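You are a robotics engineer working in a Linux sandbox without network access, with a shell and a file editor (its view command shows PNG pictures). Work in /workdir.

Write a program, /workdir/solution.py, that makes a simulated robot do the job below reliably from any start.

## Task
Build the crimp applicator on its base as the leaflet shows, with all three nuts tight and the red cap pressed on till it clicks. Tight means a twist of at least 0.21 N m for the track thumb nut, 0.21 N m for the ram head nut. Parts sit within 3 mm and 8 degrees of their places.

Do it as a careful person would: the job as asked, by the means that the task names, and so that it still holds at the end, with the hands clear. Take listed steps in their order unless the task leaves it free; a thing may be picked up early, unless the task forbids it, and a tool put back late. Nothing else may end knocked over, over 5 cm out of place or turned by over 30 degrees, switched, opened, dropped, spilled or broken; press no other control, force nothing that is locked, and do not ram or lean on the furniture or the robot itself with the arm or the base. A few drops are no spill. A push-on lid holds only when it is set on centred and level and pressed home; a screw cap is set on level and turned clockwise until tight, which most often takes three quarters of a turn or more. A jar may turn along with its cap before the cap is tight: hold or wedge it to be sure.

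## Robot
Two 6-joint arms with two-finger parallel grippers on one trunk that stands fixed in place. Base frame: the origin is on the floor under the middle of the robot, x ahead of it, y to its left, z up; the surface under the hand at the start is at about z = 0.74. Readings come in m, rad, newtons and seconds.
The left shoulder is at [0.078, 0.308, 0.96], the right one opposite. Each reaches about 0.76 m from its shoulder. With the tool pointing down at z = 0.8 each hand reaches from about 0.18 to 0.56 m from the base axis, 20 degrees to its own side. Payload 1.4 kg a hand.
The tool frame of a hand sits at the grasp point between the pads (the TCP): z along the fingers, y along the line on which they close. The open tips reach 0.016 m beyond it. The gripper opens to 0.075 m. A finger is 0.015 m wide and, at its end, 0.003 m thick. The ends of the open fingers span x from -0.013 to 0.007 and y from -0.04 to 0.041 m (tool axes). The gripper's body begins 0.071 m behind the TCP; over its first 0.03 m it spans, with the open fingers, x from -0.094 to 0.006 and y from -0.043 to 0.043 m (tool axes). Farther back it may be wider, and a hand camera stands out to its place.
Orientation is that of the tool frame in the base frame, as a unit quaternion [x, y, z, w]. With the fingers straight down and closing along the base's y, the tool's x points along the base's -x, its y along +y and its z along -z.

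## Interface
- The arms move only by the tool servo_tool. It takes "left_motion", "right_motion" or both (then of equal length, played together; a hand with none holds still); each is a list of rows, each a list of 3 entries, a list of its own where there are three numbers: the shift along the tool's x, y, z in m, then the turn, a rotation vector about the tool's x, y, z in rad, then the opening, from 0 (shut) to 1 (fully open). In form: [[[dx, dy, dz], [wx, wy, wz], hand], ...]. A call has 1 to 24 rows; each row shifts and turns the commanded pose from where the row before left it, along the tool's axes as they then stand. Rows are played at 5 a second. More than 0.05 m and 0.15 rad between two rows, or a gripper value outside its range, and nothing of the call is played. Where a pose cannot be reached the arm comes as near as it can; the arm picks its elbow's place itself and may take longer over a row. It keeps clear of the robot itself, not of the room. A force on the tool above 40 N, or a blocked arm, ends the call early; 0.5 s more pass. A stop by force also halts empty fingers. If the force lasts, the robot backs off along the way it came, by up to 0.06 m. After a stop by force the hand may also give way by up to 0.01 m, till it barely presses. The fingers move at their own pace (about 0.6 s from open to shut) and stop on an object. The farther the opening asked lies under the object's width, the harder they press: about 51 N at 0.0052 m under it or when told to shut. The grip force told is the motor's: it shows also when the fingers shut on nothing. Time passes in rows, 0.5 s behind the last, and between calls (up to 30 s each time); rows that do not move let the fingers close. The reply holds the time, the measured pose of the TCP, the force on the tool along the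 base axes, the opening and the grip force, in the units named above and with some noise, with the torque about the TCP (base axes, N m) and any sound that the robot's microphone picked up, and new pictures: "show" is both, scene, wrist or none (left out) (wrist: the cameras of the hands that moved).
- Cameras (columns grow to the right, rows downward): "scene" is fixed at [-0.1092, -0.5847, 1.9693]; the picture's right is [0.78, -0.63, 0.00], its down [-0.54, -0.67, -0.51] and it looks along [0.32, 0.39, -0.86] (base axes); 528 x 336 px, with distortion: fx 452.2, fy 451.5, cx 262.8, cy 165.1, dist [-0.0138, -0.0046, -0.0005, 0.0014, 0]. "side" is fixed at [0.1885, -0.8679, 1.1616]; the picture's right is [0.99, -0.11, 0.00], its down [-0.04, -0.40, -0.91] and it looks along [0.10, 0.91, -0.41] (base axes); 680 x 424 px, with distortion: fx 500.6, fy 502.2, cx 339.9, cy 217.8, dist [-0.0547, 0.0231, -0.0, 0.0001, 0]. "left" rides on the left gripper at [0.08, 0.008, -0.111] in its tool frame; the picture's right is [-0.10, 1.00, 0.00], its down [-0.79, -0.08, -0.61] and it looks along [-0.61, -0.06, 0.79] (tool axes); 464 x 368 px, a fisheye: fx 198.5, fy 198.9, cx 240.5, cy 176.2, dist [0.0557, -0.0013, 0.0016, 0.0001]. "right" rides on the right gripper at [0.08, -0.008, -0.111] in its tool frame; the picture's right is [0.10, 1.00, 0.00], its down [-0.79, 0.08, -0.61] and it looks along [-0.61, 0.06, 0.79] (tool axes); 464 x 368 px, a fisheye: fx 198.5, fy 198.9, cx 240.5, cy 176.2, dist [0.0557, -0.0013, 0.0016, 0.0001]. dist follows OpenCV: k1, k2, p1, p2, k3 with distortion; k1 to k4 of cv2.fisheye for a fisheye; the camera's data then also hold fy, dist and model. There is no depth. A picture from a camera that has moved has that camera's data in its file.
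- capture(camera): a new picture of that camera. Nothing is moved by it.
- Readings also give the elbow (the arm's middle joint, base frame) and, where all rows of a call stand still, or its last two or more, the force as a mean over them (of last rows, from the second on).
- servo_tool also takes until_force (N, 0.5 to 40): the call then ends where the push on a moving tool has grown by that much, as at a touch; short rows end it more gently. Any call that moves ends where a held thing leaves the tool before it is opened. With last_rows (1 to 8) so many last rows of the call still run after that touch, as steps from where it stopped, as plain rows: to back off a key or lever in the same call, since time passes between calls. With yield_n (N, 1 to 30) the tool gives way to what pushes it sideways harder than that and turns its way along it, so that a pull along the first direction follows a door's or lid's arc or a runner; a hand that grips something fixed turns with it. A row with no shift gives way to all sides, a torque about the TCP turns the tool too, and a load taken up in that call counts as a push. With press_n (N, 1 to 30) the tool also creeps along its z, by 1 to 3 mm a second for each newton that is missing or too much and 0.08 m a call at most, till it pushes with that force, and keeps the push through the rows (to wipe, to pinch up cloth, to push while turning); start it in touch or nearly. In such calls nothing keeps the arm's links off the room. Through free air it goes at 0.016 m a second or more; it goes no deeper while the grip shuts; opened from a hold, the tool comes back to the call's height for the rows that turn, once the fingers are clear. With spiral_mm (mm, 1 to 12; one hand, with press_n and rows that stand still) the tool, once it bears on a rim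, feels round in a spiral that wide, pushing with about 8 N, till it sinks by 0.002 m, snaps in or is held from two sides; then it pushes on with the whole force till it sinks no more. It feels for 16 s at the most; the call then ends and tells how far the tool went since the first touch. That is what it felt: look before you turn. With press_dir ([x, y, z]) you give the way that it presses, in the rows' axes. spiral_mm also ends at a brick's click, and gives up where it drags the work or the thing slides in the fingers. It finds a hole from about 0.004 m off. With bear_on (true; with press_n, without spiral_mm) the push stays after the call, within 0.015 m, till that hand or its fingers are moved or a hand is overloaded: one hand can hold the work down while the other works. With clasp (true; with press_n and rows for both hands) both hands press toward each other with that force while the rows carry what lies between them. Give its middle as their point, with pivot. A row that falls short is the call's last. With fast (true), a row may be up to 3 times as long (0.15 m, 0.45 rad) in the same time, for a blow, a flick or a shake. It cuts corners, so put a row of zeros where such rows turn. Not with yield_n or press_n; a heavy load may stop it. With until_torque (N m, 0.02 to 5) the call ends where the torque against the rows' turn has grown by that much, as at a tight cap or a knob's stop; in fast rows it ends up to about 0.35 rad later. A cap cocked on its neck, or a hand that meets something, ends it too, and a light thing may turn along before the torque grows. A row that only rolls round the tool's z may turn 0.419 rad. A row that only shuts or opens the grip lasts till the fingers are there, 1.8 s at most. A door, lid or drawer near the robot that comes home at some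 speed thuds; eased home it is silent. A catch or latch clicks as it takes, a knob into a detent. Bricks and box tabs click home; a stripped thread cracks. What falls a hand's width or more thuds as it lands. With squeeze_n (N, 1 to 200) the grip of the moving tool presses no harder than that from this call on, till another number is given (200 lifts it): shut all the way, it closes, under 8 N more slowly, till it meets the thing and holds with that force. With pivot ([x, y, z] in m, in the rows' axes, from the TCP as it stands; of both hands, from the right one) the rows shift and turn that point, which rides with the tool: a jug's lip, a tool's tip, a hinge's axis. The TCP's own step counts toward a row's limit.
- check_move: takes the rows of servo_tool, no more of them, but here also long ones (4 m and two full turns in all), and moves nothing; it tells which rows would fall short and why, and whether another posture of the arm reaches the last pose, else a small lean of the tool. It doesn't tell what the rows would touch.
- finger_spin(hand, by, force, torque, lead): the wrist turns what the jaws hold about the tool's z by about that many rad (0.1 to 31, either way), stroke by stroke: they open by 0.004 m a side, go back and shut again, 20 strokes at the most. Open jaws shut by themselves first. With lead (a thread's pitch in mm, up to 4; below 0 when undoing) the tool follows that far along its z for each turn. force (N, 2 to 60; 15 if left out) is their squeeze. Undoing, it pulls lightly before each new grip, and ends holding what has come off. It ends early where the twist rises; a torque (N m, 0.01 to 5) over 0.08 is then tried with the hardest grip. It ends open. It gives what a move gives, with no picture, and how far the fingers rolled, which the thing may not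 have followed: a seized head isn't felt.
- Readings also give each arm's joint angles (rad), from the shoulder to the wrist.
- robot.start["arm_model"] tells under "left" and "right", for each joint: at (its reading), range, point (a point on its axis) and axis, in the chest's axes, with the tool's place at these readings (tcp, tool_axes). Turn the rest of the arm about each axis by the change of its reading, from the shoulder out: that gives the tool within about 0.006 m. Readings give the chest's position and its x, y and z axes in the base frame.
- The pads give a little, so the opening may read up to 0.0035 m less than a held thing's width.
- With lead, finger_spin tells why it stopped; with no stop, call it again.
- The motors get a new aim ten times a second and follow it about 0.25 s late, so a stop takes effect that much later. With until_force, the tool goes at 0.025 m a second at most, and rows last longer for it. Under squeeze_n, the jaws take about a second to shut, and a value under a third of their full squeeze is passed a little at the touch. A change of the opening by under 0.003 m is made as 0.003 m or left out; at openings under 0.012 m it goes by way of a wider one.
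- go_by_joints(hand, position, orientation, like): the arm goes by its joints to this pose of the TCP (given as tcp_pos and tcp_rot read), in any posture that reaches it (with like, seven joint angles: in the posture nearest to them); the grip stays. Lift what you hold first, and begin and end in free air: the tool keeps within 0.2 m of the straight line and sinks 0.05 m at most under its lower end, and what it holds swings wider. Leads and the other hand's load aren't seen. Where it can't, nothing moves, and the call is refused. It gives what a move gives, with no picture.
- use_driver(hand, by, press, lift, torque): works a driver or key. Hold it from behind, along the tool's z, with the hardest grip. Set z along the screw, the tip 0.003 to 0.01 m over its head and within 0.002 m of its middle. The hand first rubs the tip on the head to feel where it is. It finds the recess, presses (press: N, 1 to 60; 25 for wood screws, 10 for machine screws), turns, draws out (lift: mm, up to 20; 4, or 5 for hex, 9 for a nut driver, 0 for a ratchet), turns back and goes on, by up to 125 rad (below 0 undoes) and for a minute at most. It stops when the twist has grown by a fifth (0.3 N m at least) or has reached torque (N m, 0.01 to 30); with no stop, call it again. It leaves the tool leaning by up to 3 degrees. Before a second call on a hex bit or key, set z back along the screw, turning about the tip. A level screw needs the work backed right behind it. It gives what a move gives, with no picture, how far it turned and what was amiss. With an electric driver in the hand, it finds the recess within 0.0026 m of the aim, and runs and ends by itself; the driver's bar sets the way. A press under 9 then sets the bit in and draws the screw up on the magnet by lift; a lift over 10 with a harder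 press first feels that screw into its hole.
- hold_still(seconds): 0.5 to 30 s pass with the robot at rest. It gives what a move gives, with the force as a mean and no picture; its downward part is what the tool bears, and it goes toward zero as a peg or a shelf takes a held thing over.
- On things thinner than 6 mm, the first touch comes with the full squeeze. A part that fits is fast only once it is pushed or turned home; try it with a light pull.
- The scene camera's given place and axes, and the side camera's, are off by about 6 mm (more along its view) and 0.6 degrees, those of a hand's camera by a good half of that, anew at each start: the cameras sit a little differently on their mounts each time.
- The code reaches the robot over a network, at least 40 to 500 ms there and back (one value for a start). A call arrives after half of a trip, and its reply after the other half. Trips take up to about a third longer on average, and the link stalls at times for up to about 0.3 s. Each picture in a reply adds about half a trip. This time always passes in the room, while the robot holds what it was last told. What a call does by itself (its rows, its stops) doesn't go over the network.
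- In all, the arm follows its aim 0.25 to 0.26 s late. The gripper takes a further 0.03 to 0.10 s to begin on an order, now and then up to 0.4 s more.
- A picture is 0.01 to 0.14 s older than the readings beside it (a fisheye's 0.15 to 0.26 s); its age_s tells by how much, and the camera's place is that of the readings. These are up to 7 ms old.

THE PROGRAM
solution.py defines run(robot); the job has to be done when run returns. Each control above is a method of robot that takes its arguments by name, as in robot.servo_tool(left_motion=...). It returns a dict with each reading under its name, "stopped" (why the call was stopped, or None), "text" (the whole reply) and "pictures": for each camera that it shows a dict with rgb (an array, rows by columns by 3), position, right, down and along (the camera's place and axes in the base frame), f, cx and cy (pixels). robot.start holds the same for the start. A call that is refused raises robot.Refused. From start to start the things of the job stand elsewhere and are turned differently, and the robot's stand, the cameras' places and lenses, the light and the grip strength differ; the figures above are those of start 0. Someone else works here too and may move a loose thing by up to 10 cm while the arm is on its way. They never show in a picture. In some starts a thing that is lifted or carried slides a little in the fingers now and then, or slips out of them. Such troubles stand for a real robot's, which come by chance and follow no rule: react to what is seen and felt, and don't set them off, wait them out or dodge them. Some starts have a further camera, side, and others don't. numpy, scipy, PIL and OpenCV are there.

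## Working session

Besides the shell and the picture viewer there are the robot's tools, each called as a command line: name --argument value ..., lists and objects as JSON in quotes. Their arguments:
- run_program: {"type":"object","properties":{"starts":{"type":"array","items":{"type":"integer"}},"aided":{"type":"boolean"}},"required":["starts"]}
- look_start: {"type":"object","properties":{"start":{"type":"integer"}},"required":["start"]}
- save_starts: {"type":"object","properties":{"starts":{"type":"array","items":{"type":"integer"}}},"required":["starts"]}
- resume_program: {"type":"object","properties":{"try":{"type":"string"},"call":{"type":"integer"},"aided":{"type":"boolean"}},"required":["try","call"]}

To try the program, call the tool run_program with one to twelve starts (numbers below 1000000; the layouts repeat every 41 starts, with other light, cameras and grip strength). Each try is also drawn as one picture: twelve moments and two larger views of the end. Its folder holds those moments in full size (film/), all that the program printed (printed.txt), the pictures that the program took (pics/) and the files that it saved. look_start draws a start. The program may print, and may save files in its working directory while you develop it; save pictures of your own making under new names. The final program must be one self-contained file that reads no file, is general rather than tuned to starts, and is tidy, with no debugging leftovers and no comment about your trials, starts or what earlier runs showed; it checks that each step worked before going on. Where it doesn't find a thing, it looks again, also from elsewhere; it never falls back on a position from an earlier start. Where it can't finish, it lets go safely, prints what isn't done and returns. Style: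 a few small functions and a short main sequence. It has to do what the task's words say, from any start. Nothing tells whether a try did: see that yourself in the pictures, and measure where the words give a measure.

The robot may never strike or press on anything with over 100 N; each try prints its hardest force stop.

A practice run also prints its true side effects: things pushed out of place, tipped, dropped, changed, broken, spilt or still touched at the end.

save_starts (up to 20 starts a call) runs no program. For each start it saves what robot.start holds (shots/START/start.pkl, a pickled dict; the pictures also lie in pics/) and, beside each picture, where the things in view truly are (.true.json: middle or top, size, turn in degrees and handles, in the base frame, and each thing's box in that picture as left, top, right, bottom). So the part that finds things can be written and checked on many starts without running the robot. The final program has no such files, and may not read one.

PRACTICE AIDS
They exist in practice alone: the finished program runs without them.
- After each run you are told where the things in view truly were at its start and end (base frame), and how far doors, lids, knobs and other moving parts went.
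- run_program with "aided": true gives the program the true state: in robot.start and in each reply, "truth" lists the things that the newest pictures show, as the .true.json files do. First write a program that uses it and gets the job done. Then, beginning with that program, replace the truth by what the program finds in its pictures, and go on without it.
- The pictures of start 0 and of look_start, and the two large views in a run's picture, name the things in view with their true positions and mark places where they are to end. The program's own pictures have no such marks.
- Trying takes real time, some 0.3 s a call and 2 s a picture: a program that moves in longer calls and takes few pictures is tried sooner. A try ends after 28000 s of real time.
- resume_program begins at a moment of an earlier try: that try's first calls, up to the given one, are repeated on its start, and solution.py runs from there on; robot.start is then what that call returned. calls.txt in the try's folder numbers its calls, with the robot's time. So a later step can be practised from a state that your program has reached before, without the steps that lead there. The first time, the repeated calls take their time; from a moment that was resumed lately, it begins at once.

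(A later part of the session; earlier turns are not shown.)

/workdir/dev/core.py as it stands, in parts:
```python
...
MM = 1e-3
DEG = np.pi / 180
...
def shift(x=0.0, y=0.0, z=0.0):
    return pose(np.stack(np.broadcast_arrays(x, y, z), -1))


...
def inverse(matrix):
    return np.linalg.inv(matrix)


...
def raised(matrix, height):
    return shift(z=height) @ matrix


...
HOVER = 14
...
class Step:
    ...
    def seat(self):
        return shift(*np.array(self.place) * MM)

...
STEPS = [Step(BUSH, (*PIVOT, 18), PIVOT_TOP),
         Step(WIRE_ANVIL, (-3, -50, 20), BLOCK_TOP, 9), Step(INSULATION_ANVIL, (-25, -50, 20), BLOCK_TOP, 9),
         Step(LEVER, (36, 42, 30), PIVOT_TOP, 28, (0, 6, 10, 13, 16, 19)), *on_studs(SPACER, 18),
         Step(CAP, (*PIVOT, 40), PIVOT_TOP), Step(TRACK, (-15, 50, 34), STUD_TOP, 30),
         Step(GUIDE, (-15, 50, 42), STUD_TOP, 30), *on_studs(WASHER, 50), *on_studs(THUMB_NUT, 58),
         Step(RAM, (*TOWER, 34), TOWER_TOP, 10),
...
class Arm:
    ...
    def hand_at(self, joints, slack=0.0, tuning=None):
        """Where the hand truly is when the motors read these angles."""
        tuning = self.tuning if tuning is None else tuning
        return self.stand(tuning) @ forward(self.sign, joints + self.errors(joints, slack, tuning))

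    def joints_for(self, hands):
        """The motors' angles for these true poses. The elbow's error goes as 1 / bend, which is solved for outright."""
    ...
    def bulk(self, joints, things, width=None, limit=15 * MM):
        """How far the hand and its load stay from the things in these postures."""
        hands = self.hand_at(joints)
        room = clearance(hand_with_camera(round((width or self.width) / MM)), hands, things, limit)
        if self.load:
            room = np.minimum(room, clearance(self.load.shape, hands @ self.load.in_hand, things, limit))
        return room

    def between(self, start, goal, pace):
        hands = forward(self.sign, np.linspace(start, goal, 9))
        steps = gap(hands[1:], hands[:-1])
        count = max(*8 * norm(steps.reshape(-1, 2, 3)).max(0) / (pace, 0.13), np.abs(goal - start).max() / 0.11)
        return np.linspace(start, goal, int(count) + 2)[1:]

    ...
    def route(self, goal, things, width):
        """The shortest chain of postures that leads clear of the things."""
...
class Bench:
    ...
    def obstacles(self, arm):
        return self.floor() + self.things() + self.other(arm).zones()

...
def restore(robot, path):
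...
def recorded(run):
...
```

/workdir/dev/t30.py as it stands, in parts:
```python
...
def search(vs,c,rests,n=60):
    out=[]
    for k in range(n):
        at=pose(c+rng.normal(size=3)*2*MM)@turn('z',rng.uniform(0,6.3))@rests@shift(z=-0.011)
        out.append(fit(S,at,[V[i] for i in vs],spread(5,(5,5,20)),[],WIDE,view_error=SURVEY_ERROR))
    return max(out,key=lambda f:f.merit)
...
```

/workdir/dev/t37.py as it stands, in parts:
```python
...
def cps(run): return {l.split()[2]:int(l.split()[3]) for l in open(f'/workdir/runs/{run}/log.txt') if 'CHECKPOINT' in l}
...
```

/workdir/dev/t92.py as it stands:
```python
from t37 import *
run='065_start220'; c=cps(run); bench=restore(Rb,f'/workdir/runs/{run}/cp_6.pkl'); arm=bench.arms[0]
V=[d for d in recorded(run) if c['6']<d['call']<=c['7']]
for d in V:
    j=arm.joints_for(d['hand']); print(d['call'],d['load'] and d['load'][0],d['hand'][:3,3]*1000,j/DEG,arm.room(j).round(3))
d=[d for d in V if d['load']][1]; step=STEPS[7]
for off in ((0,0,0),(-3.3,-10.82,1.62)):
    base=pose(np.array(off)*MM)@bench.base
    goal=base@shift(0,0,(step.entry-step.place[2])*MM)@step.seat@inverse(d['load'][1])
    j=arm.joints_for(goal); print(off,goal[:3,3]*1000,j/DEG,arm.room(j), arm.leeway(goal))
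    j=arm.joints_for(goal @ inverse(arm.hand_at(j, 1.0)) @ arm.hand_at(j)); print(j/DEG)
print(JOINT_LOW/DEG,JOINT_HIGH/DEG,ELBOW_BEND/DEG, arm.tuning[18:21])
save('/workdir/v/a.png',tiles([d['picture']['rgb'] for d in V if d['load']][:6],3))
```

```bash
cd /workdir && grep -n "STEP 7" -A40 runs/065_start220/log.txt | cut -c1-220 | head -70; cd dev && OMP_NUM_THREADS=1 python t92.py
```

```text
206: 557 STEP 7 feed track attempt 0
207- 563   choices 18 [(1.41, 0.39, 0.7, 'L', 0), (1.37, 0.38, 0.68, 'L', 0), (1.32, 0.41, 0.75, 'f', 2), (1.32, 0.39, 0.69, 'L', 0)]
208- 563   examined feed track 0.39 like 0.70 245 moved 1.6 True 
209- 564 plan feed track share 0.0 lean 0 3.3 [('left', 0, 0, 22.5, 0, [0.57, 0.07, 0.78], [0.0, 0.0, 1.0])]
210- 567   hover 0.49 like 0.81 93 [-2.9  -0.14 -1.51  0.05  0.03 -0.4 ]
211- 569    reach [ 0.6  -0.35 -2.66 -0.08 -0.05  0.22] [-0.4  1.7  3.5]
212- 570    reach [ 0.6  -0.21 -2.36  0.03  0.24  0.08] [0.2 0.5 2.1]
213- 571    reach [ 0.76 -0.59 -1.96  0.18  0.28  0.07] [-0.2  2.1  3.4]
214- 572   shut [ 0.99 -1.46 -1.78  0.47  0.45  0.12] width 41.6 of 42.0
215- 574   held 0.44 like 0.73 86 [ 1.17 -0.28  0.78 -0.4  -0.13  0.21]
216- 575   lifted [-1.49  0.83 26.38  0.63  0.27 -0.17] [-0.4  0.7 -4.1] w 41.6
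217- 576   ends 1.17 0.80 68
218- 581   base first 0.28 0.44 0.3
219- 581   base 0.44 51 [ -3.3  -10.82   1.62  -0.22   0.39  -0.63]
220- 581   held 0.53 like 0.80 86 [ 0.1   0.08 -0.12  0.1   0.75 -0.06]
221- 584   peck aim [ 0.05 -0.04 -0.16] got [ -0.28 105.72   6.21] h -26.5 F [-1.3 21.4  5.1]
222- 595   base first 0.17 0.13 0.2
223- 595   base 0.2 49 [-2.8   1.09  2.96 -0.   -0.05 -0.17]
224- 595 TROUBLE the base is not where it was 
225: 595 STEP 7 feed track attempt 1
226- 601 search 0.4823295188090246 0.4624229577871469 208 [0.59 0.02 0.74]
227- 603   slid? 0.29/0.34 0.37/0.48 [ 1.02 -0.46 -8.11 -0.49  6.15  0.22]
228- 603   held 0.29 like 0.34 85 [-0.76  0.17 -0.59  0.51  0.13 -0.63]
229- 607   base 0.54 325 [0.23 0.99 0.87 0.19 0.14 0.13]
230- 608   slid? 0.26/0.30 0.35/0.54 [-0.06 -0.51 -4.21  0.12  8.31  1.21]
231- 608   held 0.26 like 0.30 84 [-0.51  0.24 -0.75  0.22  2.52 -0.08]
232- 612   peck aim [-0.08 -0.01 -0.18] got [ 2.87 -8.47 -0.48] h 3.6 F [-3.7  0.7  3. ]
233- 615   peck aim [-0.08 -0.01 -0.18] got [-2.31 -2.24 -0.36] h -13.1 F [ 4.  -0.6  2.2]
234- 619   lower [-3.07 -4.51 -0.37] h 19.9 F [-3.9  3.4  8.4]
235- 622   lower [-1.25 -1.76 -0.12] h -2.7 F [ 0.7 -0.2  2.7]
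236- 626   base 0.48 453 [0.81 1.25 0.99 0.23 0.05 0.14]
237- 626   seat 82 [-0.41 -0.1  -1.49 -0.05 -0.43  0.25] like 0.78 [0.59 0.4  0.33 0.24 0.24 0.25 0.24 0.22 0.16 0.23 0.25 0.29 0.3  0.29 0.19]
238- 626   ends 1.44 1.02 76
239- 626 CHECKPOINT 7 415
240- 626 STEP 8 strip guide attempt 0
241- 631 search 0.4701141650009233 0.5615013122558594 520 [0.59 0.02 0.74]
242- 645 board 0.7592139947695973 [ 0.49  0.28 -0.   -0.   -0.    0.02]
243- 660 board 0.44426248114532574 [ 0.23  0.1  -0.   -0.01  0.01 -0.04]
244- 671 parts strip guide 1.04 [-77,336] t0 | drag washer 1.10 [-88,200] t0 | drag washer 1.11 [-92,240] t0 | thumb nut 1.01 [22,296] t8 | thumb nut 1.02 [-29,270] t8 | ram 0.85 [2,-195] t0 | wire crimper 0.89 [43,-285]
245- 681   choices 18 [(2.04, 0.68, 0.91, 'L', 0), (2.04, 0.68, 0.91, 'L', 0), (2.04, 0.68, 0.91, 'L', 0), (2.03, 0.68, 0.91, 'L', 0)]
246- 681   examined strip guide 0.68 like 0.91 242 moved 0.4 True 
247- 683 plan strip guide share 0.0 lean 0 7.8 [('left', 1, 0, -165.0, 0, [0.57, 0.07, 0.78], [0.0, 0.0, 1.0])]
248- 686   hover 0.64 like 0.81 86 [ 0.19  0.12  0.41  0.    0.01 -0.28]
249- 688    reach [-0.15 -0.17 -0.38  0.26  0.06  0.04] [ 0.4 -0.1  1.1]
250- 689   shut [ 0.39  0.02 -0.17  0.14  0.36  0.03] width 23.6 of 24.0
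251- 690   held 0.54 like 0.71 76 [ 1.33  0.09  0.19 -0.13  0.14  0.38]
252- 692   lifted [-1.94 -1.56 30.96 -0.26  0.44 -0.12] [-0.4 -0.4 -2.4] w 23.6
253- 698   base 0.55 255 [-1.12 -1.22  0.32 -0.12  0.11 -0.05]
254- 698   held 0.65 like 0.79 76 [-0.22  0.02  0.25 -0.04 -1.5  -0.14]
255- 701   peck aim [-0.01  0.01 -0.16] got [-1.61  1.59  0.04] h -23.6 F [-2.  -0.9  0.8]
256- 704   lower [-0.85  0.61 -0.08] h -0.4 F [ 1.3 -1.3  7. ]
257- 707   base 0.49 322 [-0.1   0.17  1.37 -0.06 -0.01 -0.03]
258- 707   seat 78 [-0.03  0.1  -0.05  0.23  0.02 -0.27] like 0.84 [0.67 0.56 0.5  0.39 0.39 0.34 0.32 0.31 0.31 0.28 0.3  0.29]
259- 707 CHECKPOINT 8 475
260- 707 STEP 9 drag washer attempt 0
261- 714   choices 20 [(1.98, 0.67, 0.9, 'L', 0), (1.98, 0.67, 0.9, 'L', 0), (1.98, 0.67, 0.9, 'L', 0), (1.94, 0.68, 0.9, 'L', 0)]
262- 714   examined drag washer 0.67 like 0.90 144 moved 0.4 True 
263- 717 plan drag washer share 0.0 lean 0 4.6 [('left', 0, 0, 15.0, 0, [0.57, 0.1, 0.79], [0.0, 0.0, 1.0])]
264- 720   hover 0.61 like 0.91 65 [-0.36 -1.31  0.47 -0.04  0.01 -0.  ]
265- 722    reach [-1.22 -0.31 -0.84 -0.18 -0.05 -0.22] [-0.2 -0.2  1.7]
381 None [478.77 359.09 806.53] [ 12.29  34.63 100.58  28.65  21.59  44.7 ] 0.98
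383 None [473.85 357.9  811.97] [ -5.1   26.7  126.91 -10.81 -44.42 -47.79] 0.685
386 None [443.49 375.96 794.33] [ 24.96  49.01  85.63  55.27  19.49 -64.22] 0.515
392 feed track [440.79 362.14 765.38] [ 23.48  51.29  89.26  49.1   20.09 -65.29] 0.623
396 feed track [572.28 159.13 822.75] [  -8.07   67.08   38.87   73.88    9.6  -105.11] 0.166
400 feed track [565.74 155.31 805.11] [ -10.53   70.39   34.75   77.22    3.39 -107.2 ] 0.129
402 feed track [373.1   56.42 947.81] [-40.13  17.09  92.13  50.6  -13.41 -37.68] 0.597
403 feed track [372.97  56.54 947.75] [-40.13  17.05  92.19  50.58 -13.41 -37.68] 0.597
406 feed track [571.8   60.92 845.9 ] [ -15.2    67.79   36.73   67.99   21.18 -106.76] 0.137
415 None [575.87  64.66 829.89] [ -14.71   68.78   38.45   64.97   21.19 -106.42] 0.143
(0, 0, 0) [571.76  67.11 830.03] [ -14.34   67.8    40.6    64.65   22.11 -106.55] 0.1403101041909336 0.1403101041909336
[ -14.26   67.82   40.58   64.64   22.11 -106.54]
(-3.3, -10.82, 1.62) [568.46  56.29 831.65] [ -15.58   67.23   41.37   63.95   21.97 -107.88] 0.1170938994123123 0.1170938994123123
[ -15.5    67.24   41.35   63.93   21.97 -107.87]
[ -91.67  -57.3    24.06  -84.8   -84.8  -114.59] [ 91.67 108.86 166.16  84.8   84.8  114.59] 13.762446239042374 [ 0.  0. -0.]
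```

```bash
cd /workdir && grep -n "HOVER" src/*.py | head -3; cat > dev/t93.py <<'E'
from t37 import *
run='065_start220'; c=cps(run); bench=restore(Rb,f'/workdir/runs/{run}/cp_6.pkl'); arm=bench.arms[0]
V=[d for d in recorded(run) if c['6']<d['call']<=c['7']]
d=[d for d in V if d['load']][0]; step=STEPS[7]
print(d.keys())
part=[p for p in bench.loose if p.kind is step.kind][0]; bench.loose.remove(part); part.in_hand=d['load'][1]; arm.load=part
arm.width=0.0416
for up in (0,0.026):
    arm.joints=arm.joints_for(raised(d['hand'],up))
    goal=bench.base@shift(0,0,(step.entry+HOVER-step.place[2])*MM)@step.seat@inverse(part.in_hand)
    g=arm.joints_for(goal)
    things=bench.obstacles(arm)
    stops=arm.route(g,things,arm.width)
    print(stops/DEG, step.entry, arm.droop/DEG)
    path=[]
    for a,b in zip(stops,stops[1:]): path+=[*arm.between(a,b,0.03),b]
    path=np.array(path)
    for j,r in zip(path,arm.bulk(path,things,limit=0.05)): print(arm.hand_at(j)[:3,3]*1000, j/DEG, round(r*1000,1))
E
cd dev && OMP_NUM_THREADS=1 python t93.py; cat ../src/l_handling.py
```

```text
src/b_models.py:189:HOVER = 14
src/b_models.py:211:        return (self.entry + HOVER - self.place[2]) * MM
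src/m_mounting.py:164:        arm, hover = self.arm, self.step.entry + HOVER
dict_keys(['call', 'side', 'picture', 'at', 'hand', 'width', 'truth', 'load'])
[[  23.48   51.29   89.26   49.1    20.09  -65.29]
 [  23.48   47.49   88.43   53.72   20.09  -65.29]
 [ -14.48   65.01   35.38   73.06   22.08 -106.32]
 [ -14.48   68.83   35.38   69.24   22.08 -106.32]] 70 [ 0.04 -0.05  0.06 -0.39  0.    0.04]
[441.04 362.25 780.36] [ 23.48  49.39  88.85  51.41  20.09 -65.29] 12.3
[440.79 362.14 795.38] [ 23.48  47.49  88.43  53.72  20.09 -65.29] 27.1
[440.79 362.14 795.38] [ 23.48  47.49  88.43  53.72  20.09 -65.29] 27.1
[459.86 347.72 800.15] [ 20.56  48.84  84.35  55.21  20.24 -68.45] 24.0
[477.85 331.44 805.24] [ 17.64  50.19  80.27  56.7   20.39 -71.6 ] 29.0
[494.58 313.41 810.64] [ 14.72  51.54  76.19  58.19  20.55 -74.76] 28.6
[509.9  293.74 816.33] [ 11.8   52.88  72.11  59.67  20.7  -77.91] 32.3
[523.67 272.56 822.29] [  8.88  54.23  68.03  61.16  20.85 -81.07] 37.8
[535.75 250.   828.49] [  5.96  55.58  63.94  62.65  21.   -84.23] 44.7
[546.03 226.22 834.92] [  3.04  56.93  59.86  64.14  21.16 -87.38] 48.5
[554.4  201.38 841.54] [  0.12  58.27  55.78  65.63  21.31 -90.54] 29.2
[560.76 175.65 848.34] [ -2.8   59.62  51.7   67.11  21.46 -93.69] 17.8
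[565.05 149.2  855.29] [ -5.72  60.97  47.62  68.6   21.62 -96.85] 25.3
[567.21 122.22 862.36] [  -8.64   62.31   43.54   70.09   21.77 -100.01] 32.4
[567.18  94.9  869.53] [ -11.56   63.66   39.46   71.58   21.92 -103.16] 33.3
[564.94  67.42 876.77] [ -14.48   65.01   35.38   73.06   22.08 -106.32] 41.2
[564.94  67.42 876.77] [ -14.48   65.01   35.38   73.06   22.08 -106.32] 41.2
[568.8   66.48 860.32] [ -14.48   66.92   35.38   71.15   22.08 -106.32] 24.7
[572.12  65.68 843.76] [ -14.48   68.83   35.38   69.24   22.08 -106.32] 8.1
[572.12  65.68 843.76] [ -14.48   68.83   35.38   69.24   22.08 -106.32] 8.1
[[  23.48   47.98   88.59   53.08   20.09  -65.29]
 [ -14.48   65.01   35.38   73.06   22.08 -106.32]
 [ -14.48   68.83   35.38   69.24   22.08 -106.32]] 70 [ 0.04 -0.05  0.06 -0.39  0.    0.04]
[459.93 347.75 796.36] [ 20.56  49.29  84.49  54.62  20.24 -68.44] 20.2
[477.97 331.49 801.68] [ 17.64  50.6   80.4   56.16  20.39 -71.6 ] 25.5
[494.75 313.46 807.34] [ 14.72  51.91  76.31  57.7   20.55 -74.76] 27.1
[510.12 293.79 813.3 ] [ 11.8   53.22  72.22  59.23  20.7  -77.91] 29.4
[523.91 272.6  819.55] [  8.88  54.53  68.12  60.77  20.85 -81.07] 35.0
[536.01 250.03 826.05] [  5.96  55.84  64.03  62.31  21.   -84.23] 42.3
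[546.3  226.24 832.8 ] [  3.04  57.15  59.94  63.84  21.16 -87.38] 48.3
[554.65 201.39 839.76] [  0.12  58.46  55.84  65.38  21.31 -90.54] 29.1
[561.   175.65 846.9 ] [ -2.8   59.77  51.75  66.92  21.46 -93.69] 16.4
[565.25 149.19 854.2 ] [ -5.72  61.08  47.66  68.45  21.62 -96.85] 24.2
[567.35 122.21 861.63] [  -8.64   62.39   43.57   69.99   21.77 -100.01] 31.7
[567.26  94.88 869.16] [ -11.56   63.7    39.47   71.53   21.92 -103.16] 32.9
[564.94  67.42 876.77] [ -14.48   65.01   35.38   73.06   22.08 -106.32] 41.2
[564.94  67.42 876.77] [ -14.48   65.01   35.38   73.06   22.08 -106.32] 41.2
[568.8   66.48 860.32] [ -14.48   66.92   35.38   71.15   22.08 -106.32] 24.7
[572.12  65.68 843.76] [ -14.48   68.83   35.38   69.24   22.08 -106.32] 8.1
[572.12  65.68 843.76] [ -14.48   68.83   35.38   69.24   22.08 -106.32] 8.1


# ---------------------------------------------------------------- taking parts and setting them down

STAND_OFF = 32 * MM
TOUCH = 9.0


def fit_held(arm, view, others, swing=1.0):
    """Measures where the held part is in the hand; it may have slid or swung between the pads."""
    part, pads, error = arm.load, arm.hand @ shift(z=FINGER_TIP - 4 * MM), close_error(arm.load.kind, 0.15)
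    swing = max(swing, 1 if part.kind.size < 0.065 else 3)

    def fit_near(in_hand, millimetres, degrees, tries):
        at = arm.hand @ in_hand
        return best_fit(part.shape, at, [view], swayed(at, pads, spread(millimetres, degrees)), others, tries, error)

    found = fit_near(part.as_taken, (1.5, 0.4, 0.7), (0.7, swing, 0.7), 3)
    if np.abs(gap(part.in_hand, part.as_taken) / spread(1, 2)).max() > 1:
        last = fit_near(part.in_hand, (1.5, 0.4, 0.7), (0.7, swing, 0.7), 3)
        found = last if last.merit > 1.05 * found.merit else found
    if found.support < 0.42 or part.tries > 1:
        search = ((7, 0.5, 7), (1, 5, 1.5), 40) if part.tries > 1 else ((4, 0.5, 3), (1, 7, 1.5), 16)
        slid = fit_near(part.in_hand, *search)
        note("  slid?", "%.2f/%.2f %.2f/%.2f" % (found.support, found.likeness, slid.support, slid.likeness), mmdeg(gap(inverse(arm.hand) @ slid.at, part.in_hand)))
        found = slid if slid.merit > max(1.2 * found.merit + 0.05, 0.9) and slid.count > found.count / 2 else found
    note("  held", round(found.support, 2), "like %.2f" % found.likeness, found.count, mmdeg(gap(inverse(arm.hand) @ found.at, part.in_hand)))
    if found.merit > 0.65 and found.count > 15:
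        part.in_hand = inverse(arm.hand) @ found.at


def stand_off(bench, arm, hand, width):
    """Brings the hand to where it can go straight on to the pose, and returns the camera's view from there."""
    bench.call_on(arm)
    joints = arm.joints_for(hand @ shift(z=-STAND_OFF))
    joints = joints if arm.room(joints) > 0 else arm.exits(arm.reach(hand))[0]
    roomy = (wide for wide in (0.045, 0.032) if wide > width and arm.bulk(joints[None], bench.things(), wide)[0] > 7 * MM)
    arm.travel(joints, bench.obstacles(arm), next(roomy, width))
    return arm.look()


def pinch(arm, goal, width, slack):
    """From the stand-off: goes to the pose and shuts the fingers on something of that width."""
    try:
        arm.glide(goal @ shift(z=-0.022), grip=(width + slack) / OPENING, rest=1)
        for number in range(3):
            droop = arm.droop
            arm.glide(goal, pace=3.5 * MM, rest=1 + (number == 0))
            miss = gap(inverse(goal) @ arm.hand, np.eye(4))
            note("   reach", mmdeg(miss), arm.force)
            if arm.force[2] > TOUCH and arm.hand[2, 3] > goal[2, 3] + MM:
                arm.droop = droop
                arm.glide(raised(goal, arm.hand[2, 3] - goal[2, 3] + 1.5 * MM), free=False, rest=1)
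                note("   touched", mmdeg(gap(inverse(goal) @ arm.hand, np.eye(4))), arm.force)
                break
            if norm(miss[:3] * [1, 0.6, 1]) < 1.7 * MM:
                break
        arm.open_to(0, rest=1)
        note("  shut", mmdeg(gap(inverse(goal) @ arm.hand, np.eye(4))), "width %.1f of %.1f" % (arm.width / MM, width / MM))
        if not -3.5 * MM < arm.width - width < 2 * MM:
            raise Trouble("the fingers missed their hold")
    except Trouble:
        withdraw(arm, max(width + slack, arm.width + 4 * MM))
        raise


def take(bench, part, move, attempt):
    arm, lift = move.arm, bench.lift(part)
    view = stand_off(bench, arm, part.at @ move.hold, move.width + move.slack)
    if len(view.visible(part.shape, part.at, bench.things(part))[0]) > WELL_SEEN / 4:
        found = seen_again(bench, part, view)
        if found.merit < max(0.65 - 0.04 * attempt, 0.4):
            bench.misses += [] if part.sure else [(part.kind, part.centre)]
            raise Trouble(f"the {part.kind.name} is not under the hand")
        part.at = found.at
    goal = part.at @ move.hold
    pinch(arm, goal, move.width, move.slack)
    slip = gap(inverse(arm.hand) @ goal, np.eye(4)) * [1, 0, 1, 0, 1, 0]
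    part.in_hand = part.as_taken = nudged(np.eye(4), slip) @ inverse(move.hold)
    bench.loose.remove(part)
    arm.load, part.fell, part.tries = part, None, 0
    view = arm.look()
    fit_held(arm, view, bench.things(), 1 if part.level else 4)
    show(view, part.shape, arm.hand @ part.in_hand)
    start = arm.hand
    arm.glide(raised(start, lift + 6 * MM), pace=8 * MM, free=False, rest=1)
    note("  lifted", mmdeg(gap(arm.hand, start)), arm.force, "w %.1f" % (arm.width / MM))
    if is_end_for_end(part.kind, start @ part.in_hand, view, bench.things()):
        part.at, part.in_hand, part.as_taken = (at @ HALVES[1] for at in (part.at, part.in_hand, part.as_taken))
        raise Trouble(f"the {part.kind.name} is held end for end")


def withdraw(arm, width):
    """Opens the fingers to the width and draws them back."""
    for _ in range(3):
        if arm.width < min(width, OPENING) - 2.5 * MM:
            arm.open_to(width, rest=1)
    arm.load = None
    try:
        path = arm.straight(arm.hand, arm.hand @ shift(z=-STAND_OFF), 8 * MM)
    except Trouble:
        path = arm.between(arm.joints, arm.exits(arm.joints)[0], 8 * MM)
    arm.follow(path, width / OPENING, free=False, rest=0)


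def let_go(arm, slack):
    """Eases off, opens the fingers by the slack and draws them back."""
    width = arm.width + 1 * MM + slack
    arm.send([arm.joints + arm.droop] * 2, [arm.grip, width / OPENING], rest=0)
    arm.read(arm.reply)
    withdraw(arm, width)


def set_down(bench, arm, at):
    part = arm.load
    part.at = at
    arm.travel(arm.joints_for(raised(at, bench.lift(part)) @ inverse(part.in_hand)), bench.obstacles(arm))
    view = arm.look()
    fit_held(arm, view, [])
    show(view, part.shape, arm.hand @ part.in_hand)
    goal = at @ inverse(part.in_hand)
    arm.glide(goal, pace=4 * MM, free=False, rest=0)
    arm.bear(arm.reach(goal), -2.0 * UP)
    note("  set down", mmdeg(gap(arm.hand, goal)), arm.force)
    part.at = pose(gap(arm.hand, goal)[:3] * [1, 1, 0]) @ at
    bench.loose.append(part)
    let_go(arm, TAKING_SLACK)


def set_aside(bench, arm):
    """Puts the held part on a free spot, or else back where it was."""
    part = arm.load
    rests = part.kind.resting(np.zeros(3), np.array(part.kind.rests))
    poses = products(pose(free_spots(bench, part)), ROUND, rests, part.kind.alike[::2])
    best = handiest(bench, arm, poses, TAKING_SLACK, 30 * MM) if len(poses) else None
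    set_down(bench, arm, part.at if best is None else poses[best])
```

```bash
cd /workdir && cat > dev/t94.py <<'E'
import glob,re
for f in sorted(glob.glob('/workdir/runs/06[0-8]_start*/log.txt')):
    step=''
    for l in open(f):
        if 'STEP' in l: step=l.strip()
        m=re.search(r'got \[([^\]]*)\] h (\S+) F \[([^\]]*)\]',l)
        if m:
            g=[float(x) for x in m.group(1).split()]
            if max(abs(g[0]),abs(g[1]))>7: print(f.split('/')[3],step,'|',l.strip()[:120])
        m=re.search(r' base (\S+) (\d+) ',l)
        if m and m.group(1)!='first' and int(m.group(2))<70: print('   ',f.split('/')[3],step,'|',l.strip()[:120])
E
python dev/t94.py; cat src/g_bench.py
```

```text
    061_start210 1328 STEP 15 insulation crimper attempt 0 | 1361   base 0.38 67 [-1.16 -1.29  0.38  0.21  0.16  0.07]
    061_start219 1156 STEP 15 insulation crimper attempt 0 | 1194   base 0.4 56 [-3.43  2.18 -1.58 -0.28 -0.57 -0.11]
    065_start220 557 STEP 7 feed track attempt 0 | 581   base 0.44 51 [ -3.3  -10.82   1.62  -0.22   0.39  -0.63]
065_start220 557 STEP 7 feed track attempt 0 | 584   peck aim [ 0.05 -0.04 -0.16] got [ -0.28 105.72   6.21] h -26.5 F [-1.3 21.4  5.1]
    065_start220 557 STEP 7 feed track attempt 0 | 595   base 0.2 49 [-2.8   1.09  2.96 -0.   -0.05 -0.17]
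065_start220 595 STEP 7 feed track attempt 1 | 612   peck aim [-0.08 -0.01 -0.18] got [ 2.87 -8.47 -0.48] h 3.6 F [-3.7  0.7  3. ]
    065_start223 667 STEP 7 feed track attempt 0 | 692   base 0.24 41 [-2.32 -2.47  1.97  0.15  0.06 -0.13]
    066_start221  | 728   base 0.42 68 [ 0.57 -0.07 -0.39  0.09  0.07 -0.1 ]
    067_start231 1407 STEP 15 insulation crimper attempt 0 | 1440   base 0.41 50 [ 0.1  -1.44 -1.34 -0.02 -0.08 -0.09]
    067_start234 1101 STEP 15 insulation crimper attempt 0 | 1138   base 0.36 52 [-0.13 -1.46  0.08 -0.17 -0.11 -0.09]
    068_start248 607 STEP 7 feed track attempt 0 | 632   base 0.35 46 [-2.42 -5.86  2.05  0.14  0.5  -0.33]
068_start248 607 STEP 7 feed track attempt 0 | 634   peck aim [ 0.07 -0.04 -0.16] got [  0.98 101.88   5.53] h -18.8 F [-2.2 22.5 10. ]
    068_start248 607 STEP 7 feed track attempt 0 | 643   base 0.25 41 [-2.61  2.43  2.19 -0.03 -0.01 -0.12]
068_start248 607 STEP 7 feed track attempt 0 | 647   peck aim [ 0.05 -0.18 -0.05] got [-5.69 94.6   5.4 ] h -24.0 F [-2.  20.5  8.3]
    068_start248 607 STEP 7 feed track attempt 0 | 656   base 0.43 42 [-4.7  -9.67 -5.15 -0.24  0.55 -0.28]
068_start248 607 STEP 7 feed track attempt 0 | 661   peck aim [ 0.05 -0.18 -0.05] got [-12.74 105.9    5.24] h -36.8 F [-0.8 17.1  2.6]


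# ---------------------------------------------------------------- what is known of the bench

PERCH_RADIUS = 0.06


@dataclass(eq=False)
class Part:
    kind: Kind
    at: np.ndarray              # where it lies loose, or lay last
    merit: float = 0.0          # how well the pictures showed it there; 0 while its place is not known
    level: bool = True          # whether it lies in one of its ways, and does not lean on something
    rivals: tuple = ()          # merits and poses of the other ways in which a survey could read it there
    sure: bool = False          # whether the last close look left no doubt about it
    fell: np.ndarray = None     # where it came down on the applicator, if it did
    in_hand: np.ndarray = None  # where it is in the hand that holds it
    as_taken: np.ndarray = None  # where it was taken to be when the fingers shut
    tries: int = 0              # how often it has been tried in its place since then

    @property
    def shape(self):
        return self.kind.shape

    @property
    def centre(self):
        return self.kind.centre(self.at)

    @property
    def is_perched(self):
        """Whether it is thought to be on the applicator, where it fell."""
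        return self.fell is not None and norm((self.centre - self.kind.centre(self.fell))[:2]) < PERCH_RADIUS


class Bench:
    def __init__(self, arms, base):
        self.arms, self.base, self.first_base = arms, base, base
        self.boards = [base @ LEFT_PLACE, base @ RIGHT_PLACE]
        self.loose = [Part(step.kind, self.boards[step.kind not in LEFT_KINDS]) for step in STEPS]
        self.seated, self.misses, self.dice = [], [], np.random.default_rng(0)
        self.stale = True  # whether things have to be looked for afresh
        self.turns = 0.0   # how far the nut that was set on last has been turned

    def floor(self):
        return [(TABLE, shift(z=TABLE_Z)), (LEFT_BOARD, self.boards[0]), (RIGHT_BOARD, self.boards[1])]

    def applicator(self, without=None):
        seated = [(step.kind.shape, self.base @ step.seat) for step in self.seated if step is not without]
        return [(BASE, self.base), *seated]

    def lying(self, without=()):
        """The loose parts whose places are known."""
        return [(part.shape, part.at) for part in self.loose if part.merit and part not in without]

    def things(self, without=None):
        """Everything that stands on the table and the boards."""
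        fixed = [(TRUNK, np.eye(4)), (LEAFLET, self.first_base), (NEIGHBOURS, self.first_base), (HOLDERS, self.boards[1])]
        return fixed + self.applicator(without) + self.lying([without])

    def other(self, arm):
        return self.arms[arm is self.arms[0]]

    def obstacles(self, arm):
        return self.floor() + self.things() + self.other(arm).zones()

    def at_home(self, kind, at):
        return kind in HOMES and norm(kind.centre(at) - kind.centre(self.boards[1] @ HOMES[kind])) < 6 * MM

    def steps_under(self, kind, at, radius=12 * MM):
        """The steps still to do whose pins or slot a part of their kind is on or over in this pose."""
        to_do = [step for step in STEPS if step.kind is kind and step not in self.seated]
        seats = HALVES if kind is TRACK else HALVES[:1]
        ways = {step: kind.centre(at) - kind.centre(self.base @ step.seat @ seats) for step in to_do}
        return [step for step, way in ways.items() if norm(way[:, :2]).min() < radius and way[0, 2] > -2.5 * MM]

    def lift(self, part):
        """How far the part has to be raised to be clear of what it lies in or on."""
        pins = [(step.entry + 4) * MM + TABLE_Z - part.kind.lowest(part.at) for step in self.steps_under(part.kind, part.at)]
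        heights = np.arange(24, 70, 2) * MM
        caught = heights[clearance(part.shape, raised(part.at, heights), self.applicator()) < -1.5 * MM] + 7 * MM
        return max([part.kind.lift * MM if self.at_home(part.kind, part.at) else 30 * MM, *(pins or caught)])

    def times_missed(self, kind, at):
        """How often a close look has not borne out a part of this kind there."""
        return sum(other is kind and norm(centre - kind.centre(at)) < 12 * MM for other, centre in self.misses)

    def call_on(self, arm):
        """Gets the other arm out of this one's way."""
        park(self.other(arm), self.obstacles(self.other(arm)))

    def see_base(self, view):
        """The base's pose as this view has it."""
        others, error = self.applicator()[1:], spread(0.02, 0.01)
        found = fit(BASE, self.base, [view], spread(2, 0.5), others, view_error=error)
        if found.support < 0.35:
            start = view.slid(BASE, self.base, 11, others, (0,))
            slid = fit(BASE, self.base, [view], spread(3, 0.5), others, MEDIUM, start, error)
            again = best_fit(BASE, self.base, [view], np.diag(spread(3, 0.5)), others, 8, error)
            note("  base first", round(found.support, 2), round(slid.support, 2), round(again.support, 2))
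            found = max(found, slid, again, key=lambda found: found.support)
        note("  base", round(found.support, 2), found.count, mmdeg(gap(found.at, self.base)))
        if found.support < 0.24:
            show(view, BASE, found.at)
            raise Surprise("the base is not where it was")
        return found.at

    def find_base(self, arm):
        self.call_on(arm)
        found = on_table(search_base(arm, self.obstacles(arm), self.seated, self.base)[1].at)
        if np.abs(gap(found, self.base) / spread(3, 1)).max() > 1:
            note("base moved", mmdeg(gap(found, self.base)))
            self.base = found
```

```bash
cd /workdir && cat src/j_looking.py; grep -n "def clearance" -A28 src/*.py | cut -d- -f3- | head -50
```

```text
# ---------------------------------------------------------------- taking a closer look

WELL_SEEN = 110  # so many edge points two close views show of the smallest part


@lru_cache(None)
def lookouts(sign):
    """Many poses of the hand over the table, from which to choose where to look from."""
    low, high = (0.2, -0.62, 0.79, -2.6, -1.4, -0.4), (0.64, 0.62, 1.0, 2.6, 0.4, 0.4)
    x, y, z, yaw, pitch, roll = np.random.default_rng(0).uniform(low, high, (200000, 6)).T
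    hands = shift(x, y, z) @ turn("z", yaw) @ turn("y", pitch) @ turn("x", roll) @ FINGERS_DOWN
    hands = hands[joint_room(backward(sign, hands)) > 0.1]
    rooms = [clearance(hand_with_camera(75), batch, [(TABLE, shift(z=TABLE_Z)), (TRUNK, np.eye(4))], 0.03)
             for batch in np.array_split(hands, 40)]
    return hands[np.concatenate(rooms) >= 0.03]


def vantage(arm, bench, target, eyes=(), without=None, size=15 * MM):
    """A posture from which the camera sees the target from near by, and from another side than the given eyes."""
    hands, other = lookouts(arm.sign), bench.other(arm)
    wrists, other_wrist = (poses[..., 1, :] @ inverse(WRIST_TO_TCP)[:, 3] for poses in (hands, other.hand))
    rays = target - hands[:, :3] @ arm.mount[:, 3]
    ahead = np.sum(unit(rays) * (hands[:, :3, :3] @ arm.mount[:3, 2]), 1)
    costs = norm(rays) / 0.03 + 3 * (1 - ahead) + 3 * norm(hands[:, :3, 3] - arm.hand[:3, 3])
    costs += 0.3 * (3 - np.sum(hands[:, :3, :3] * arm.hand[:3, :3], (1, 2))) + 8 * np.maximum(unit(rays)[:, 2] + 0.5, 0)
    costs += arm.wariness(hands) + sum(6 * np.cos(angle_between(rays, target - eye)) ** 2 for eye in eyes)
    order = np.flatnonzero((ahead > 0.6) & (arm.sign * (other_wrist - wrists) > 0.12))
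    order = order[np.argsort(costs[order])]
    compass = np.array([(0, 0, 0), (1, 0, 0), (-1, 0, 0), (0, 1, 0), (0, -1, 0)])
    points, frame = target + size * (0.8 * compass + 0.5 * norm(compass)[:, None] * UP), target + (size + 10 * MM) * compass
    obstacles, screens = bench.obstacles(arm), placed_planes(bench.things(without) + other.body()[:1])
    found = []
    for batch in np.split(order[:6000], range(150, min(len(order), 6000), 150)):
        batch = batch[arm.would_see(hands[batch], frame).all(1)]
        for things in (obstacles[-3:], obstacles[:-3]):
            batch = batch[clearance(hand_with_camera(75), hands[batch], things, 0.028) >= 0.028]
        found += [(costs[i] + 10 * hidden(target - rays[i], points, screens).mean(), i) for i in batch]
        if len(found) > 60 or (found and len(batch) and min(found)[0] <= costs[batch[-1]]):
            break
    for _, i in sorted(found):
        if arm.leeway(hands[i]) > 0.02:
            return arm.joints_for(hands[i])
    raise Trouble(f"the {arm.side} camera can't get a view")


def look_at(arm, bench, target, eyes=(), without=None, size=15 * MM):
    arm.travel(vantage(arm, bench, target, eyes, without, size), bench.obstacles(arm), OPENING)
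    return arm.look()


def survey_postures(arm, bench, count, views):
    """Postures high over this arm's half of the table, from which the camera best sees what the views have not."""
    xs, ys = np.meshgrid(np.arange(-0.24, 0.16, 0.022), np.arange(-0.03, 0.5 if views else 0.46, 0.022))
    points = carry(bench.first_base, np.c_[xs.ravel(), -arm.sign * ys.ravel(), np.full(xs.size, 0.012)])
    screens = placed_planes([thing for thing in bench.things()[3:] if np.ptp(thing[0].bounds, axis=0)[2] > 0.03])
    hands = lookouts(arm.sign)
    cameras = hands @ arm.mount
    keep = (cameras[:, 2, 2] < -0.7) & (cameras[:, 2, 3] < TABLE_Z + 0.27) & (arm.sign * hands[:, 1, 3] < 0.03)
    keep[keep] = carry(hands[keep], hand_with_camera(75).vertices)[..., 2].min(1) > TABLE_Z + 0.135
    hands = bench.dice.permutation(hands[keep])[:400]
    hands = hands[clearance(hand_with_camera(75), hands, bench.obstacles(arm), 0.02) >= 0.02]
    hands = hands[arm.leeway(hands) > 0.03]
    hands = np.concatenate([[view.at @ inverse(arm.mount) for view in views], hands]) if views else hands
    eyes = (hands @ arm.mount)[:, :3, 3]
    shown = np.array([arm.would_see(hand[None], points)[0] & ~hidden(eye, points, screens, -4 * MM)
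                      for hand, eye in zip(hands, eyes)])
    worth = shown * np.minimum((0.2 / norm(points - eyes[:, None])) ** 3, 0.5)
    unseen, chosen = np.ones(len(points)), []
    for number in range(len(views) + count):
        chosen.append(number if number < len(views) else (worth @ unseen ** 2).argmax())
        unseen *= 1 - worth[chosen[-1]]
        worth = worth * np.minimum(norm(eyes - eyes[chosen[-1]]) / 0.1, 1)[:, None] if number >= len(views) else worth
    return shortest_tour(arm.joints, list(arm.joints_for(hands[chosen[len(views):]])))


def look_round(bench, arm, count, views):
    """Adds pictures of this arm's half of the table to the views."""
    bench.call_on(arm)
    for number, joints in enumerate(survey_postures(arm, bench, count, views)):
        arm.travel(joints, bench.obstacles(arm) + [(CLUTTER, bench.first_base)] * (number > 0), OPENING)
        views.append(arm.look())


def survey(bench):
    """Finds the boards and all loose parts afresh, and looks again for those that are not clearly seen."""
    sides = [], []
    for side, board in enumerate((LEFT_BOARD, RACK)):
        look_round(bench, bench.arms[side], 7, sides[side])
        found = find_board(sides[side], board, bench.boards[side], bench.applicator())
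        note("board", found.support, mmdeg(gap(found.at, bench.boards[side])))
        bench.boards[side] = found.at if found.support > 0.15 else bench.boards[side]
    tall = [part for part in bench.loose if part.kind in (GUARD, WIRE_CRIMPER, INSULATION_CRIMPER)]
    for part in bench.loose:
        part.at, part.merit = bench.boards[1] @ HOMES[part.kind] if part in tall else part.at, 0
    locate(bench, sum(sides, []), tall, 0.02)
    locate(bench, sum(sides, []), [part for part in bench.loose if part.merit < 0.4], 0.34)
    note_parts(bench)
    doubtful = [part for part in bench.loose if part.merit < 0.45 or bench.times_missed(part.kind, part.at)]
    if doubtful:
        for side in (1, 0):
            look_round(bench, bench.arms[side], 4, sides[side])
        locate(bench, sum(sides, []), doubtful, 0.6)
        note_parts(bench, doubtful)
    for part in bench.loose:
        misses = sum(kind is part.kind for kind, _ in bench.misses)
        if part.fell is not None and part.merit < 0.75 and (misses % 2 == 0 or not part.merit):
            part.at, part.merit, part.rivals = part.fell, 0.3, ()
    bench.stale = False


def levelled(bench, kind, at):
    """The nearest pose in which the part lies in one of its ways on the table, a board or the base's plate."""
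    ups = products(kind.ways, kind.alike)[:, 2, :3] @ at[:3, :3].T
    up, middle = ups[ups[:, 2].argmax()], pose(kind.centre(at))
    flat = nudged(middle, np.r_[0, 0, 0, unit(np.cross(up, UP)) * angle_between(up, UP)]) @ inverse(middle) @ at
    return raised(flat, TABLE_Z + floor_heights(bench, kind.centre(flat)[None])[0] - kind.lowest(flat))


def is_sunk(bench, part, at):
    """Whether the part would cut into what is under it or beside it in this pose, other than its own pins or slot."""
    points = carry(at, part.shape.filling)
    things = [] if bench.at_home(part.kind, at) else [(HOLDERS, bench.boards[1])] + bench.applicator()
    cuts = np.mean(points[:, 2] < TABLE_Z + floor_heights(bench, points) - 2.5 * MM) > 0.06
    return (cuts or clearance(part.shape, at[None], things)[0] < -3.5 * MM) and not bench.steps_under(part.kind, at)


def readings(bench, part, views, guess, merit):
    """Fits of the part that start from the guess, level and leaning: their worth, merit, fit and whether it is level."""
    kind, flat = part.kind, levelled(bench, part.kind, guess)
    ledge = TABLE_Z + floor_heights(bench, kind.centre(flat) + 6 * MM * ROUND[:, :3, 0]).max() - kind.lowest(flat)
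    starts = [(guess, guess, spread(3, 8), False)]
    for at in [flat, raised(flat, ledge)] if ledge > MM else [flat]:  # it may also jut out over a board's edge
        over = (kind.centre(guess) - kind.centre(at))[2] * (norm(gap(at, guess)[3:]) < 8 * DEG)
        starts.append((at, raised(at, np.clip(over, -3 * MM, 3 * MM)), spread((3, 3, 0.5), (0.4, 0.4, 8)), True))
    if bench.at_home(kind, guess):
        starts = [(guess, guess, spread((2, 2, 0.5), 1.5), True)]
    for at, start, doubt, level in starts:
        found = fit(kind.shape, at, views, doubt, bench.things(part), WIDE, start, SURVEY_ERROR)
        sunk = is_sunk(bench, part, found.at)
        found.likeness *= not (sunk and part.is_perched)
        likelihood = 0.6 if sunk else 1 if level or part.is_perched else 0.87
        if kind is CAP and found.at[2, 2] < -0.7:  # with its hole up it has all the edges of an upright one, and more
            likelihood *= 1.07
        yield likelihood * found.merit * min(found.count / WELL_SEEN, 1) + 0.4 * merit, merit, found, level


def level_poses(bench, kind, centre):
    """The part's poses when it lies in any of its ways on what is under the centre."""
    spot = np.r_[centre[:2], TABLE_Z + floor_heights(bench, centre[None])[0]]
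    turns = [ROUND[:1 if kind.is_round and abs(way[2, 2]) > 0.9 else None] @ way for way in kind.ways]
    return list(kind.resting(spot, np.vstack(turns)))


def caught_poses(bench, part):
    """The part's poses, straight and aslant, on the pins or in the slot over which it is."""
    kind, lean, poses = part.kind, min(12, 0.8 / part.kind.size) * DEG, []
    slants = [UPRIGHT] + [way @ turn("x", steps * lean) @ way.T for steps in (1, 2, 3, 4) for way in ROUND[::3]]
    turns = products(slants, turn("z", heading(bench.base) + lean * np.array([0] if kind.is_round else [-1, 0, 1])))
    for step in bench.steps_under(kind, part.at, 0.025):
        for height in np.arange(step.place[2], step.entry + 4, 5.6):
            poses += list(kind.resting(np.r_[kind.centre(bench.base @ step.seat)[:2], TABLE_Z + height * MM], turns))
    if kind is RAM:  # it may also have toppled, with its foot still on the tower
        feet = bench.base @ shift(np.array([16, 32]) * MM, TOWER[1] * MM, (TOWER_TOP + 10) * MM)
        poses += list(products(feet, turn("z", np.arange(-30, 31, 6) * DEG), inverse(ON_FACE)))
    return poses


def scanned(bench, part, views, poses):
    """The few among the poses, each shifted round about, whose edges lie best on those of the views."""
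    choices, shifts = [], np.mgrid[-9:10, -9:10, -2.8:2.9:1.4].reshape(3, -1).T * MM
    for at in poses:
        scores, centre = np.zeros(len(shifts)), part.kind.centre(at)
        for view in views:
            points, tangents = (each[::1 + len(each) // 70] for each in view.visible(part.shape, at, bench.things(part)))
            if len(points) > 10:
                steps = view.project(centre + shifts) - view.project(centre)
                scores += view.alignment(carry(at, points), tangents @ at[:3, :3].T, steps) * min(len(points) / 30, 1)
        choices.append((scores.max(), pose(shifts[scores.argmax()]) @ at))
    return [at for _, at in sorted(choices, key=lambda choice: -choice[0])[:5]]


def first_guesses(bench, part, views):
    """Merits and poses from which to start fitting the part."""
    kind, known = part.kind, [(0.8 * merit, at) for merit, at in [(part.merit, part.at), *part.rivals]]
    radius, top = (PERCH_RADIUS, RAM_STUD_TOP * MM) if part.is_perched else (max(20 * MM, kind.size / 3), 0)
    found = [(merit, at) for merit, _, at in hypotheses(bench, views, [part], radius, 2, top)[:5]]
    if part.is_perched:
        for poses in (caught_poses(bench, part), level_poses(bench, kind, part.centre)):
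            for at in scanned(bench, part, views, poses):
                near_by = [merit for merit, other in found if norm(kind.centre(other) - kind.centre(at)) < kind.size / 3]
                known.append((max([0.25, *near_by]), at))
    return found + known


def recognise(bench, part, views):
    """The fit that the close views bear out best among the part's ways to lie, and whether it is level in that one."""
    kind, rng = part.kind, np.random.default_rng(0)
    choices = [each for merit, guess in first_guesses(bench, part, views)
               for each in readings(bench, part, views, guess, merit)]
    for number in range(11):
        _, merit, found, _ = max(choices, key=lambda choice: choice[0])
        if found.likeness < 0.7 and not bench.at_home(kind, found.at):
            middle, step = pose(kind.centre(found.at)), rng.normal(size=6) * spread(2, min(12, 0.8 / kind.size))
            guesses = [nudged(middle, step) @ inverse(middle) @ found.at]
            for guess in guesses if number else scanned(bench, part, views, level_poses(bench, kind, middle[:3, 3])):
                choices += readings(bench, part, views, guess, merit)
    _, merit, found, _ = max(choices, key=lambda choice: choice[0])
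    for middle in (pose(kind.shape.bounds.mean(0)), np.eye(4)):  # end for end, with the same outline or the same holes
        choices += readings(bench, part, views, found.at @ middle @ HALVES[1] @ inverse(middle), merit)
    note("  choices", len(choices), [(round(float(c[0]), 2), round(float(c[2].support), 2), round(float(c[2].likeness), 2), "L" if c[3] else "f", int(np.arccos(np.clip(c[2].at[2, 2], -1, 1)) / DEG)) for c in sorted(choices, key=lambda c: -c[0])[:4]])
    return max(choices, key=lambda choice: choice[0])[2:]


def close_error(kind, across):
    """How far off a close view may be; the smaller the part, the less its size tells of its distance."""
    return spread((across, across, 0.07 / kind.size), across / 3)


def seen_again(bench, part, view):
    """The fit of an examined part in the view of the hand that is about to touch it."""
    doubt = spread((2, 2, 1), (0.3, 0.3, 2)) if part.level else spread((2, 2, 1.2), 2.5)
    steps = swayed(part.at, pose(part.centre), doubt)
    found = best_fit(part.shape, part.at, [view], steps, bench.things(part), 6, close_error(part.kind, 0.3))
    if found.likeness < 0.5:
        wider = best_fit(part.shape, part.at, [view], 1.6 * steps, bench.things(part), 20, close_error(part.kind, 0.3))
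        found = wider if wider.merit > 1.15 * found.merit else found
    note("  hover", round(found.support, 2), "like %.2f" % found.likeness, found.count, mmdeg(gap(found.at, part.at)))
    show(view, part.shape, found.at)
    return found


def is_end_for_end(kind, at, view, others):
    """Whether a bar with unlike ends, whose holes are as in this pose, shows the other way round."""
    if kind not in (LEVER, TRACK):
        return False
    as_thought, turned = (fit(kind.shape, at @ half, [view], spread(1, 1.5), others, view_error=close_error(kind, 0.15))
                          for half in HALVES)
    note("  ends %.2f %.2f" % (as_thought.merit, turned.merit), turned.count)
    return turned.count > 30 and turned.merit > max(as_thought.merit + 0.08, 0.9)


def examine(bench, part, attempt):
    """Looks at the part from near by and from two sides, to learn just how it lies."""
    arm, views = bench.arms[int(part.centre[1] < bench.base[1, 3])], []
    bench.call_on(arm)
    for _ in range(2 + part.is_perched):
        views.append(look_at(arm, bench, part.centre, [view.eye for view in views], part, min(part.kind.size / 2, 0.045)))
    found, level = recognise(bench, part, views)
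    moved = min(norm(part.kind.centre(found.at) - part.kind.centre(at)) for _, at in [(0, part.at), *part.rivals])
    note("  examined", part.kind.name, "%.2f" % found.support, "like %.2f" % found.likeness, found.count, "moved %.1f" % (moved / MM), level, truth_note(bench, arm, part.kind, found.at))
    for view in views:
        show(view, part.shape, found.at)
    if found.likeness * min(found.count / WELL_SEEN, 1) < max(0.5 - 0.02 * attempt, 0.4):
        bench.misses.append((part.kind, part.centre))
        raise Surprise(f"the {part.kind.name} is not where it was")
    part.at = raised(found.at, max(TABLE_Z - part.kind.lowest(found.at), 0))
    part.level, part.sure, part.rivals = level, found.likeness > 0.58, ()
    if moved > 12 * MM and not attempt:
        raise Surprise(f"the {part.kind.name} has moved")
src/a_geometry.py:253:def clearance(shape, poses, things, limit=15 * MM):
    """For each pose of the shape: how far it stays from the things, up to the limit; negative where it cuts in."""
    result = np.full(len(poses), limit)
    for other, at in things:
        relative = inverse(at) @ poses
        corners = carry(relative, shape.vertices)
        near = ((corners.max(1) > other.bounds[0] - limit) & (corners.min(1) < other.bounds[1] + limit)).all(-1)
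        near &= result > -3 * MM
        if near.any():
            distance = nearest_solid(other, relative[near], shape.probes, limit)
            if len(other.probes) < 3000:
                distance = np.minimum(distance, nearest_solid(shape, inverse(relative[near]), other.probes, limit))
            result[near] = np.minimum(result[near], distance)
    return result
```

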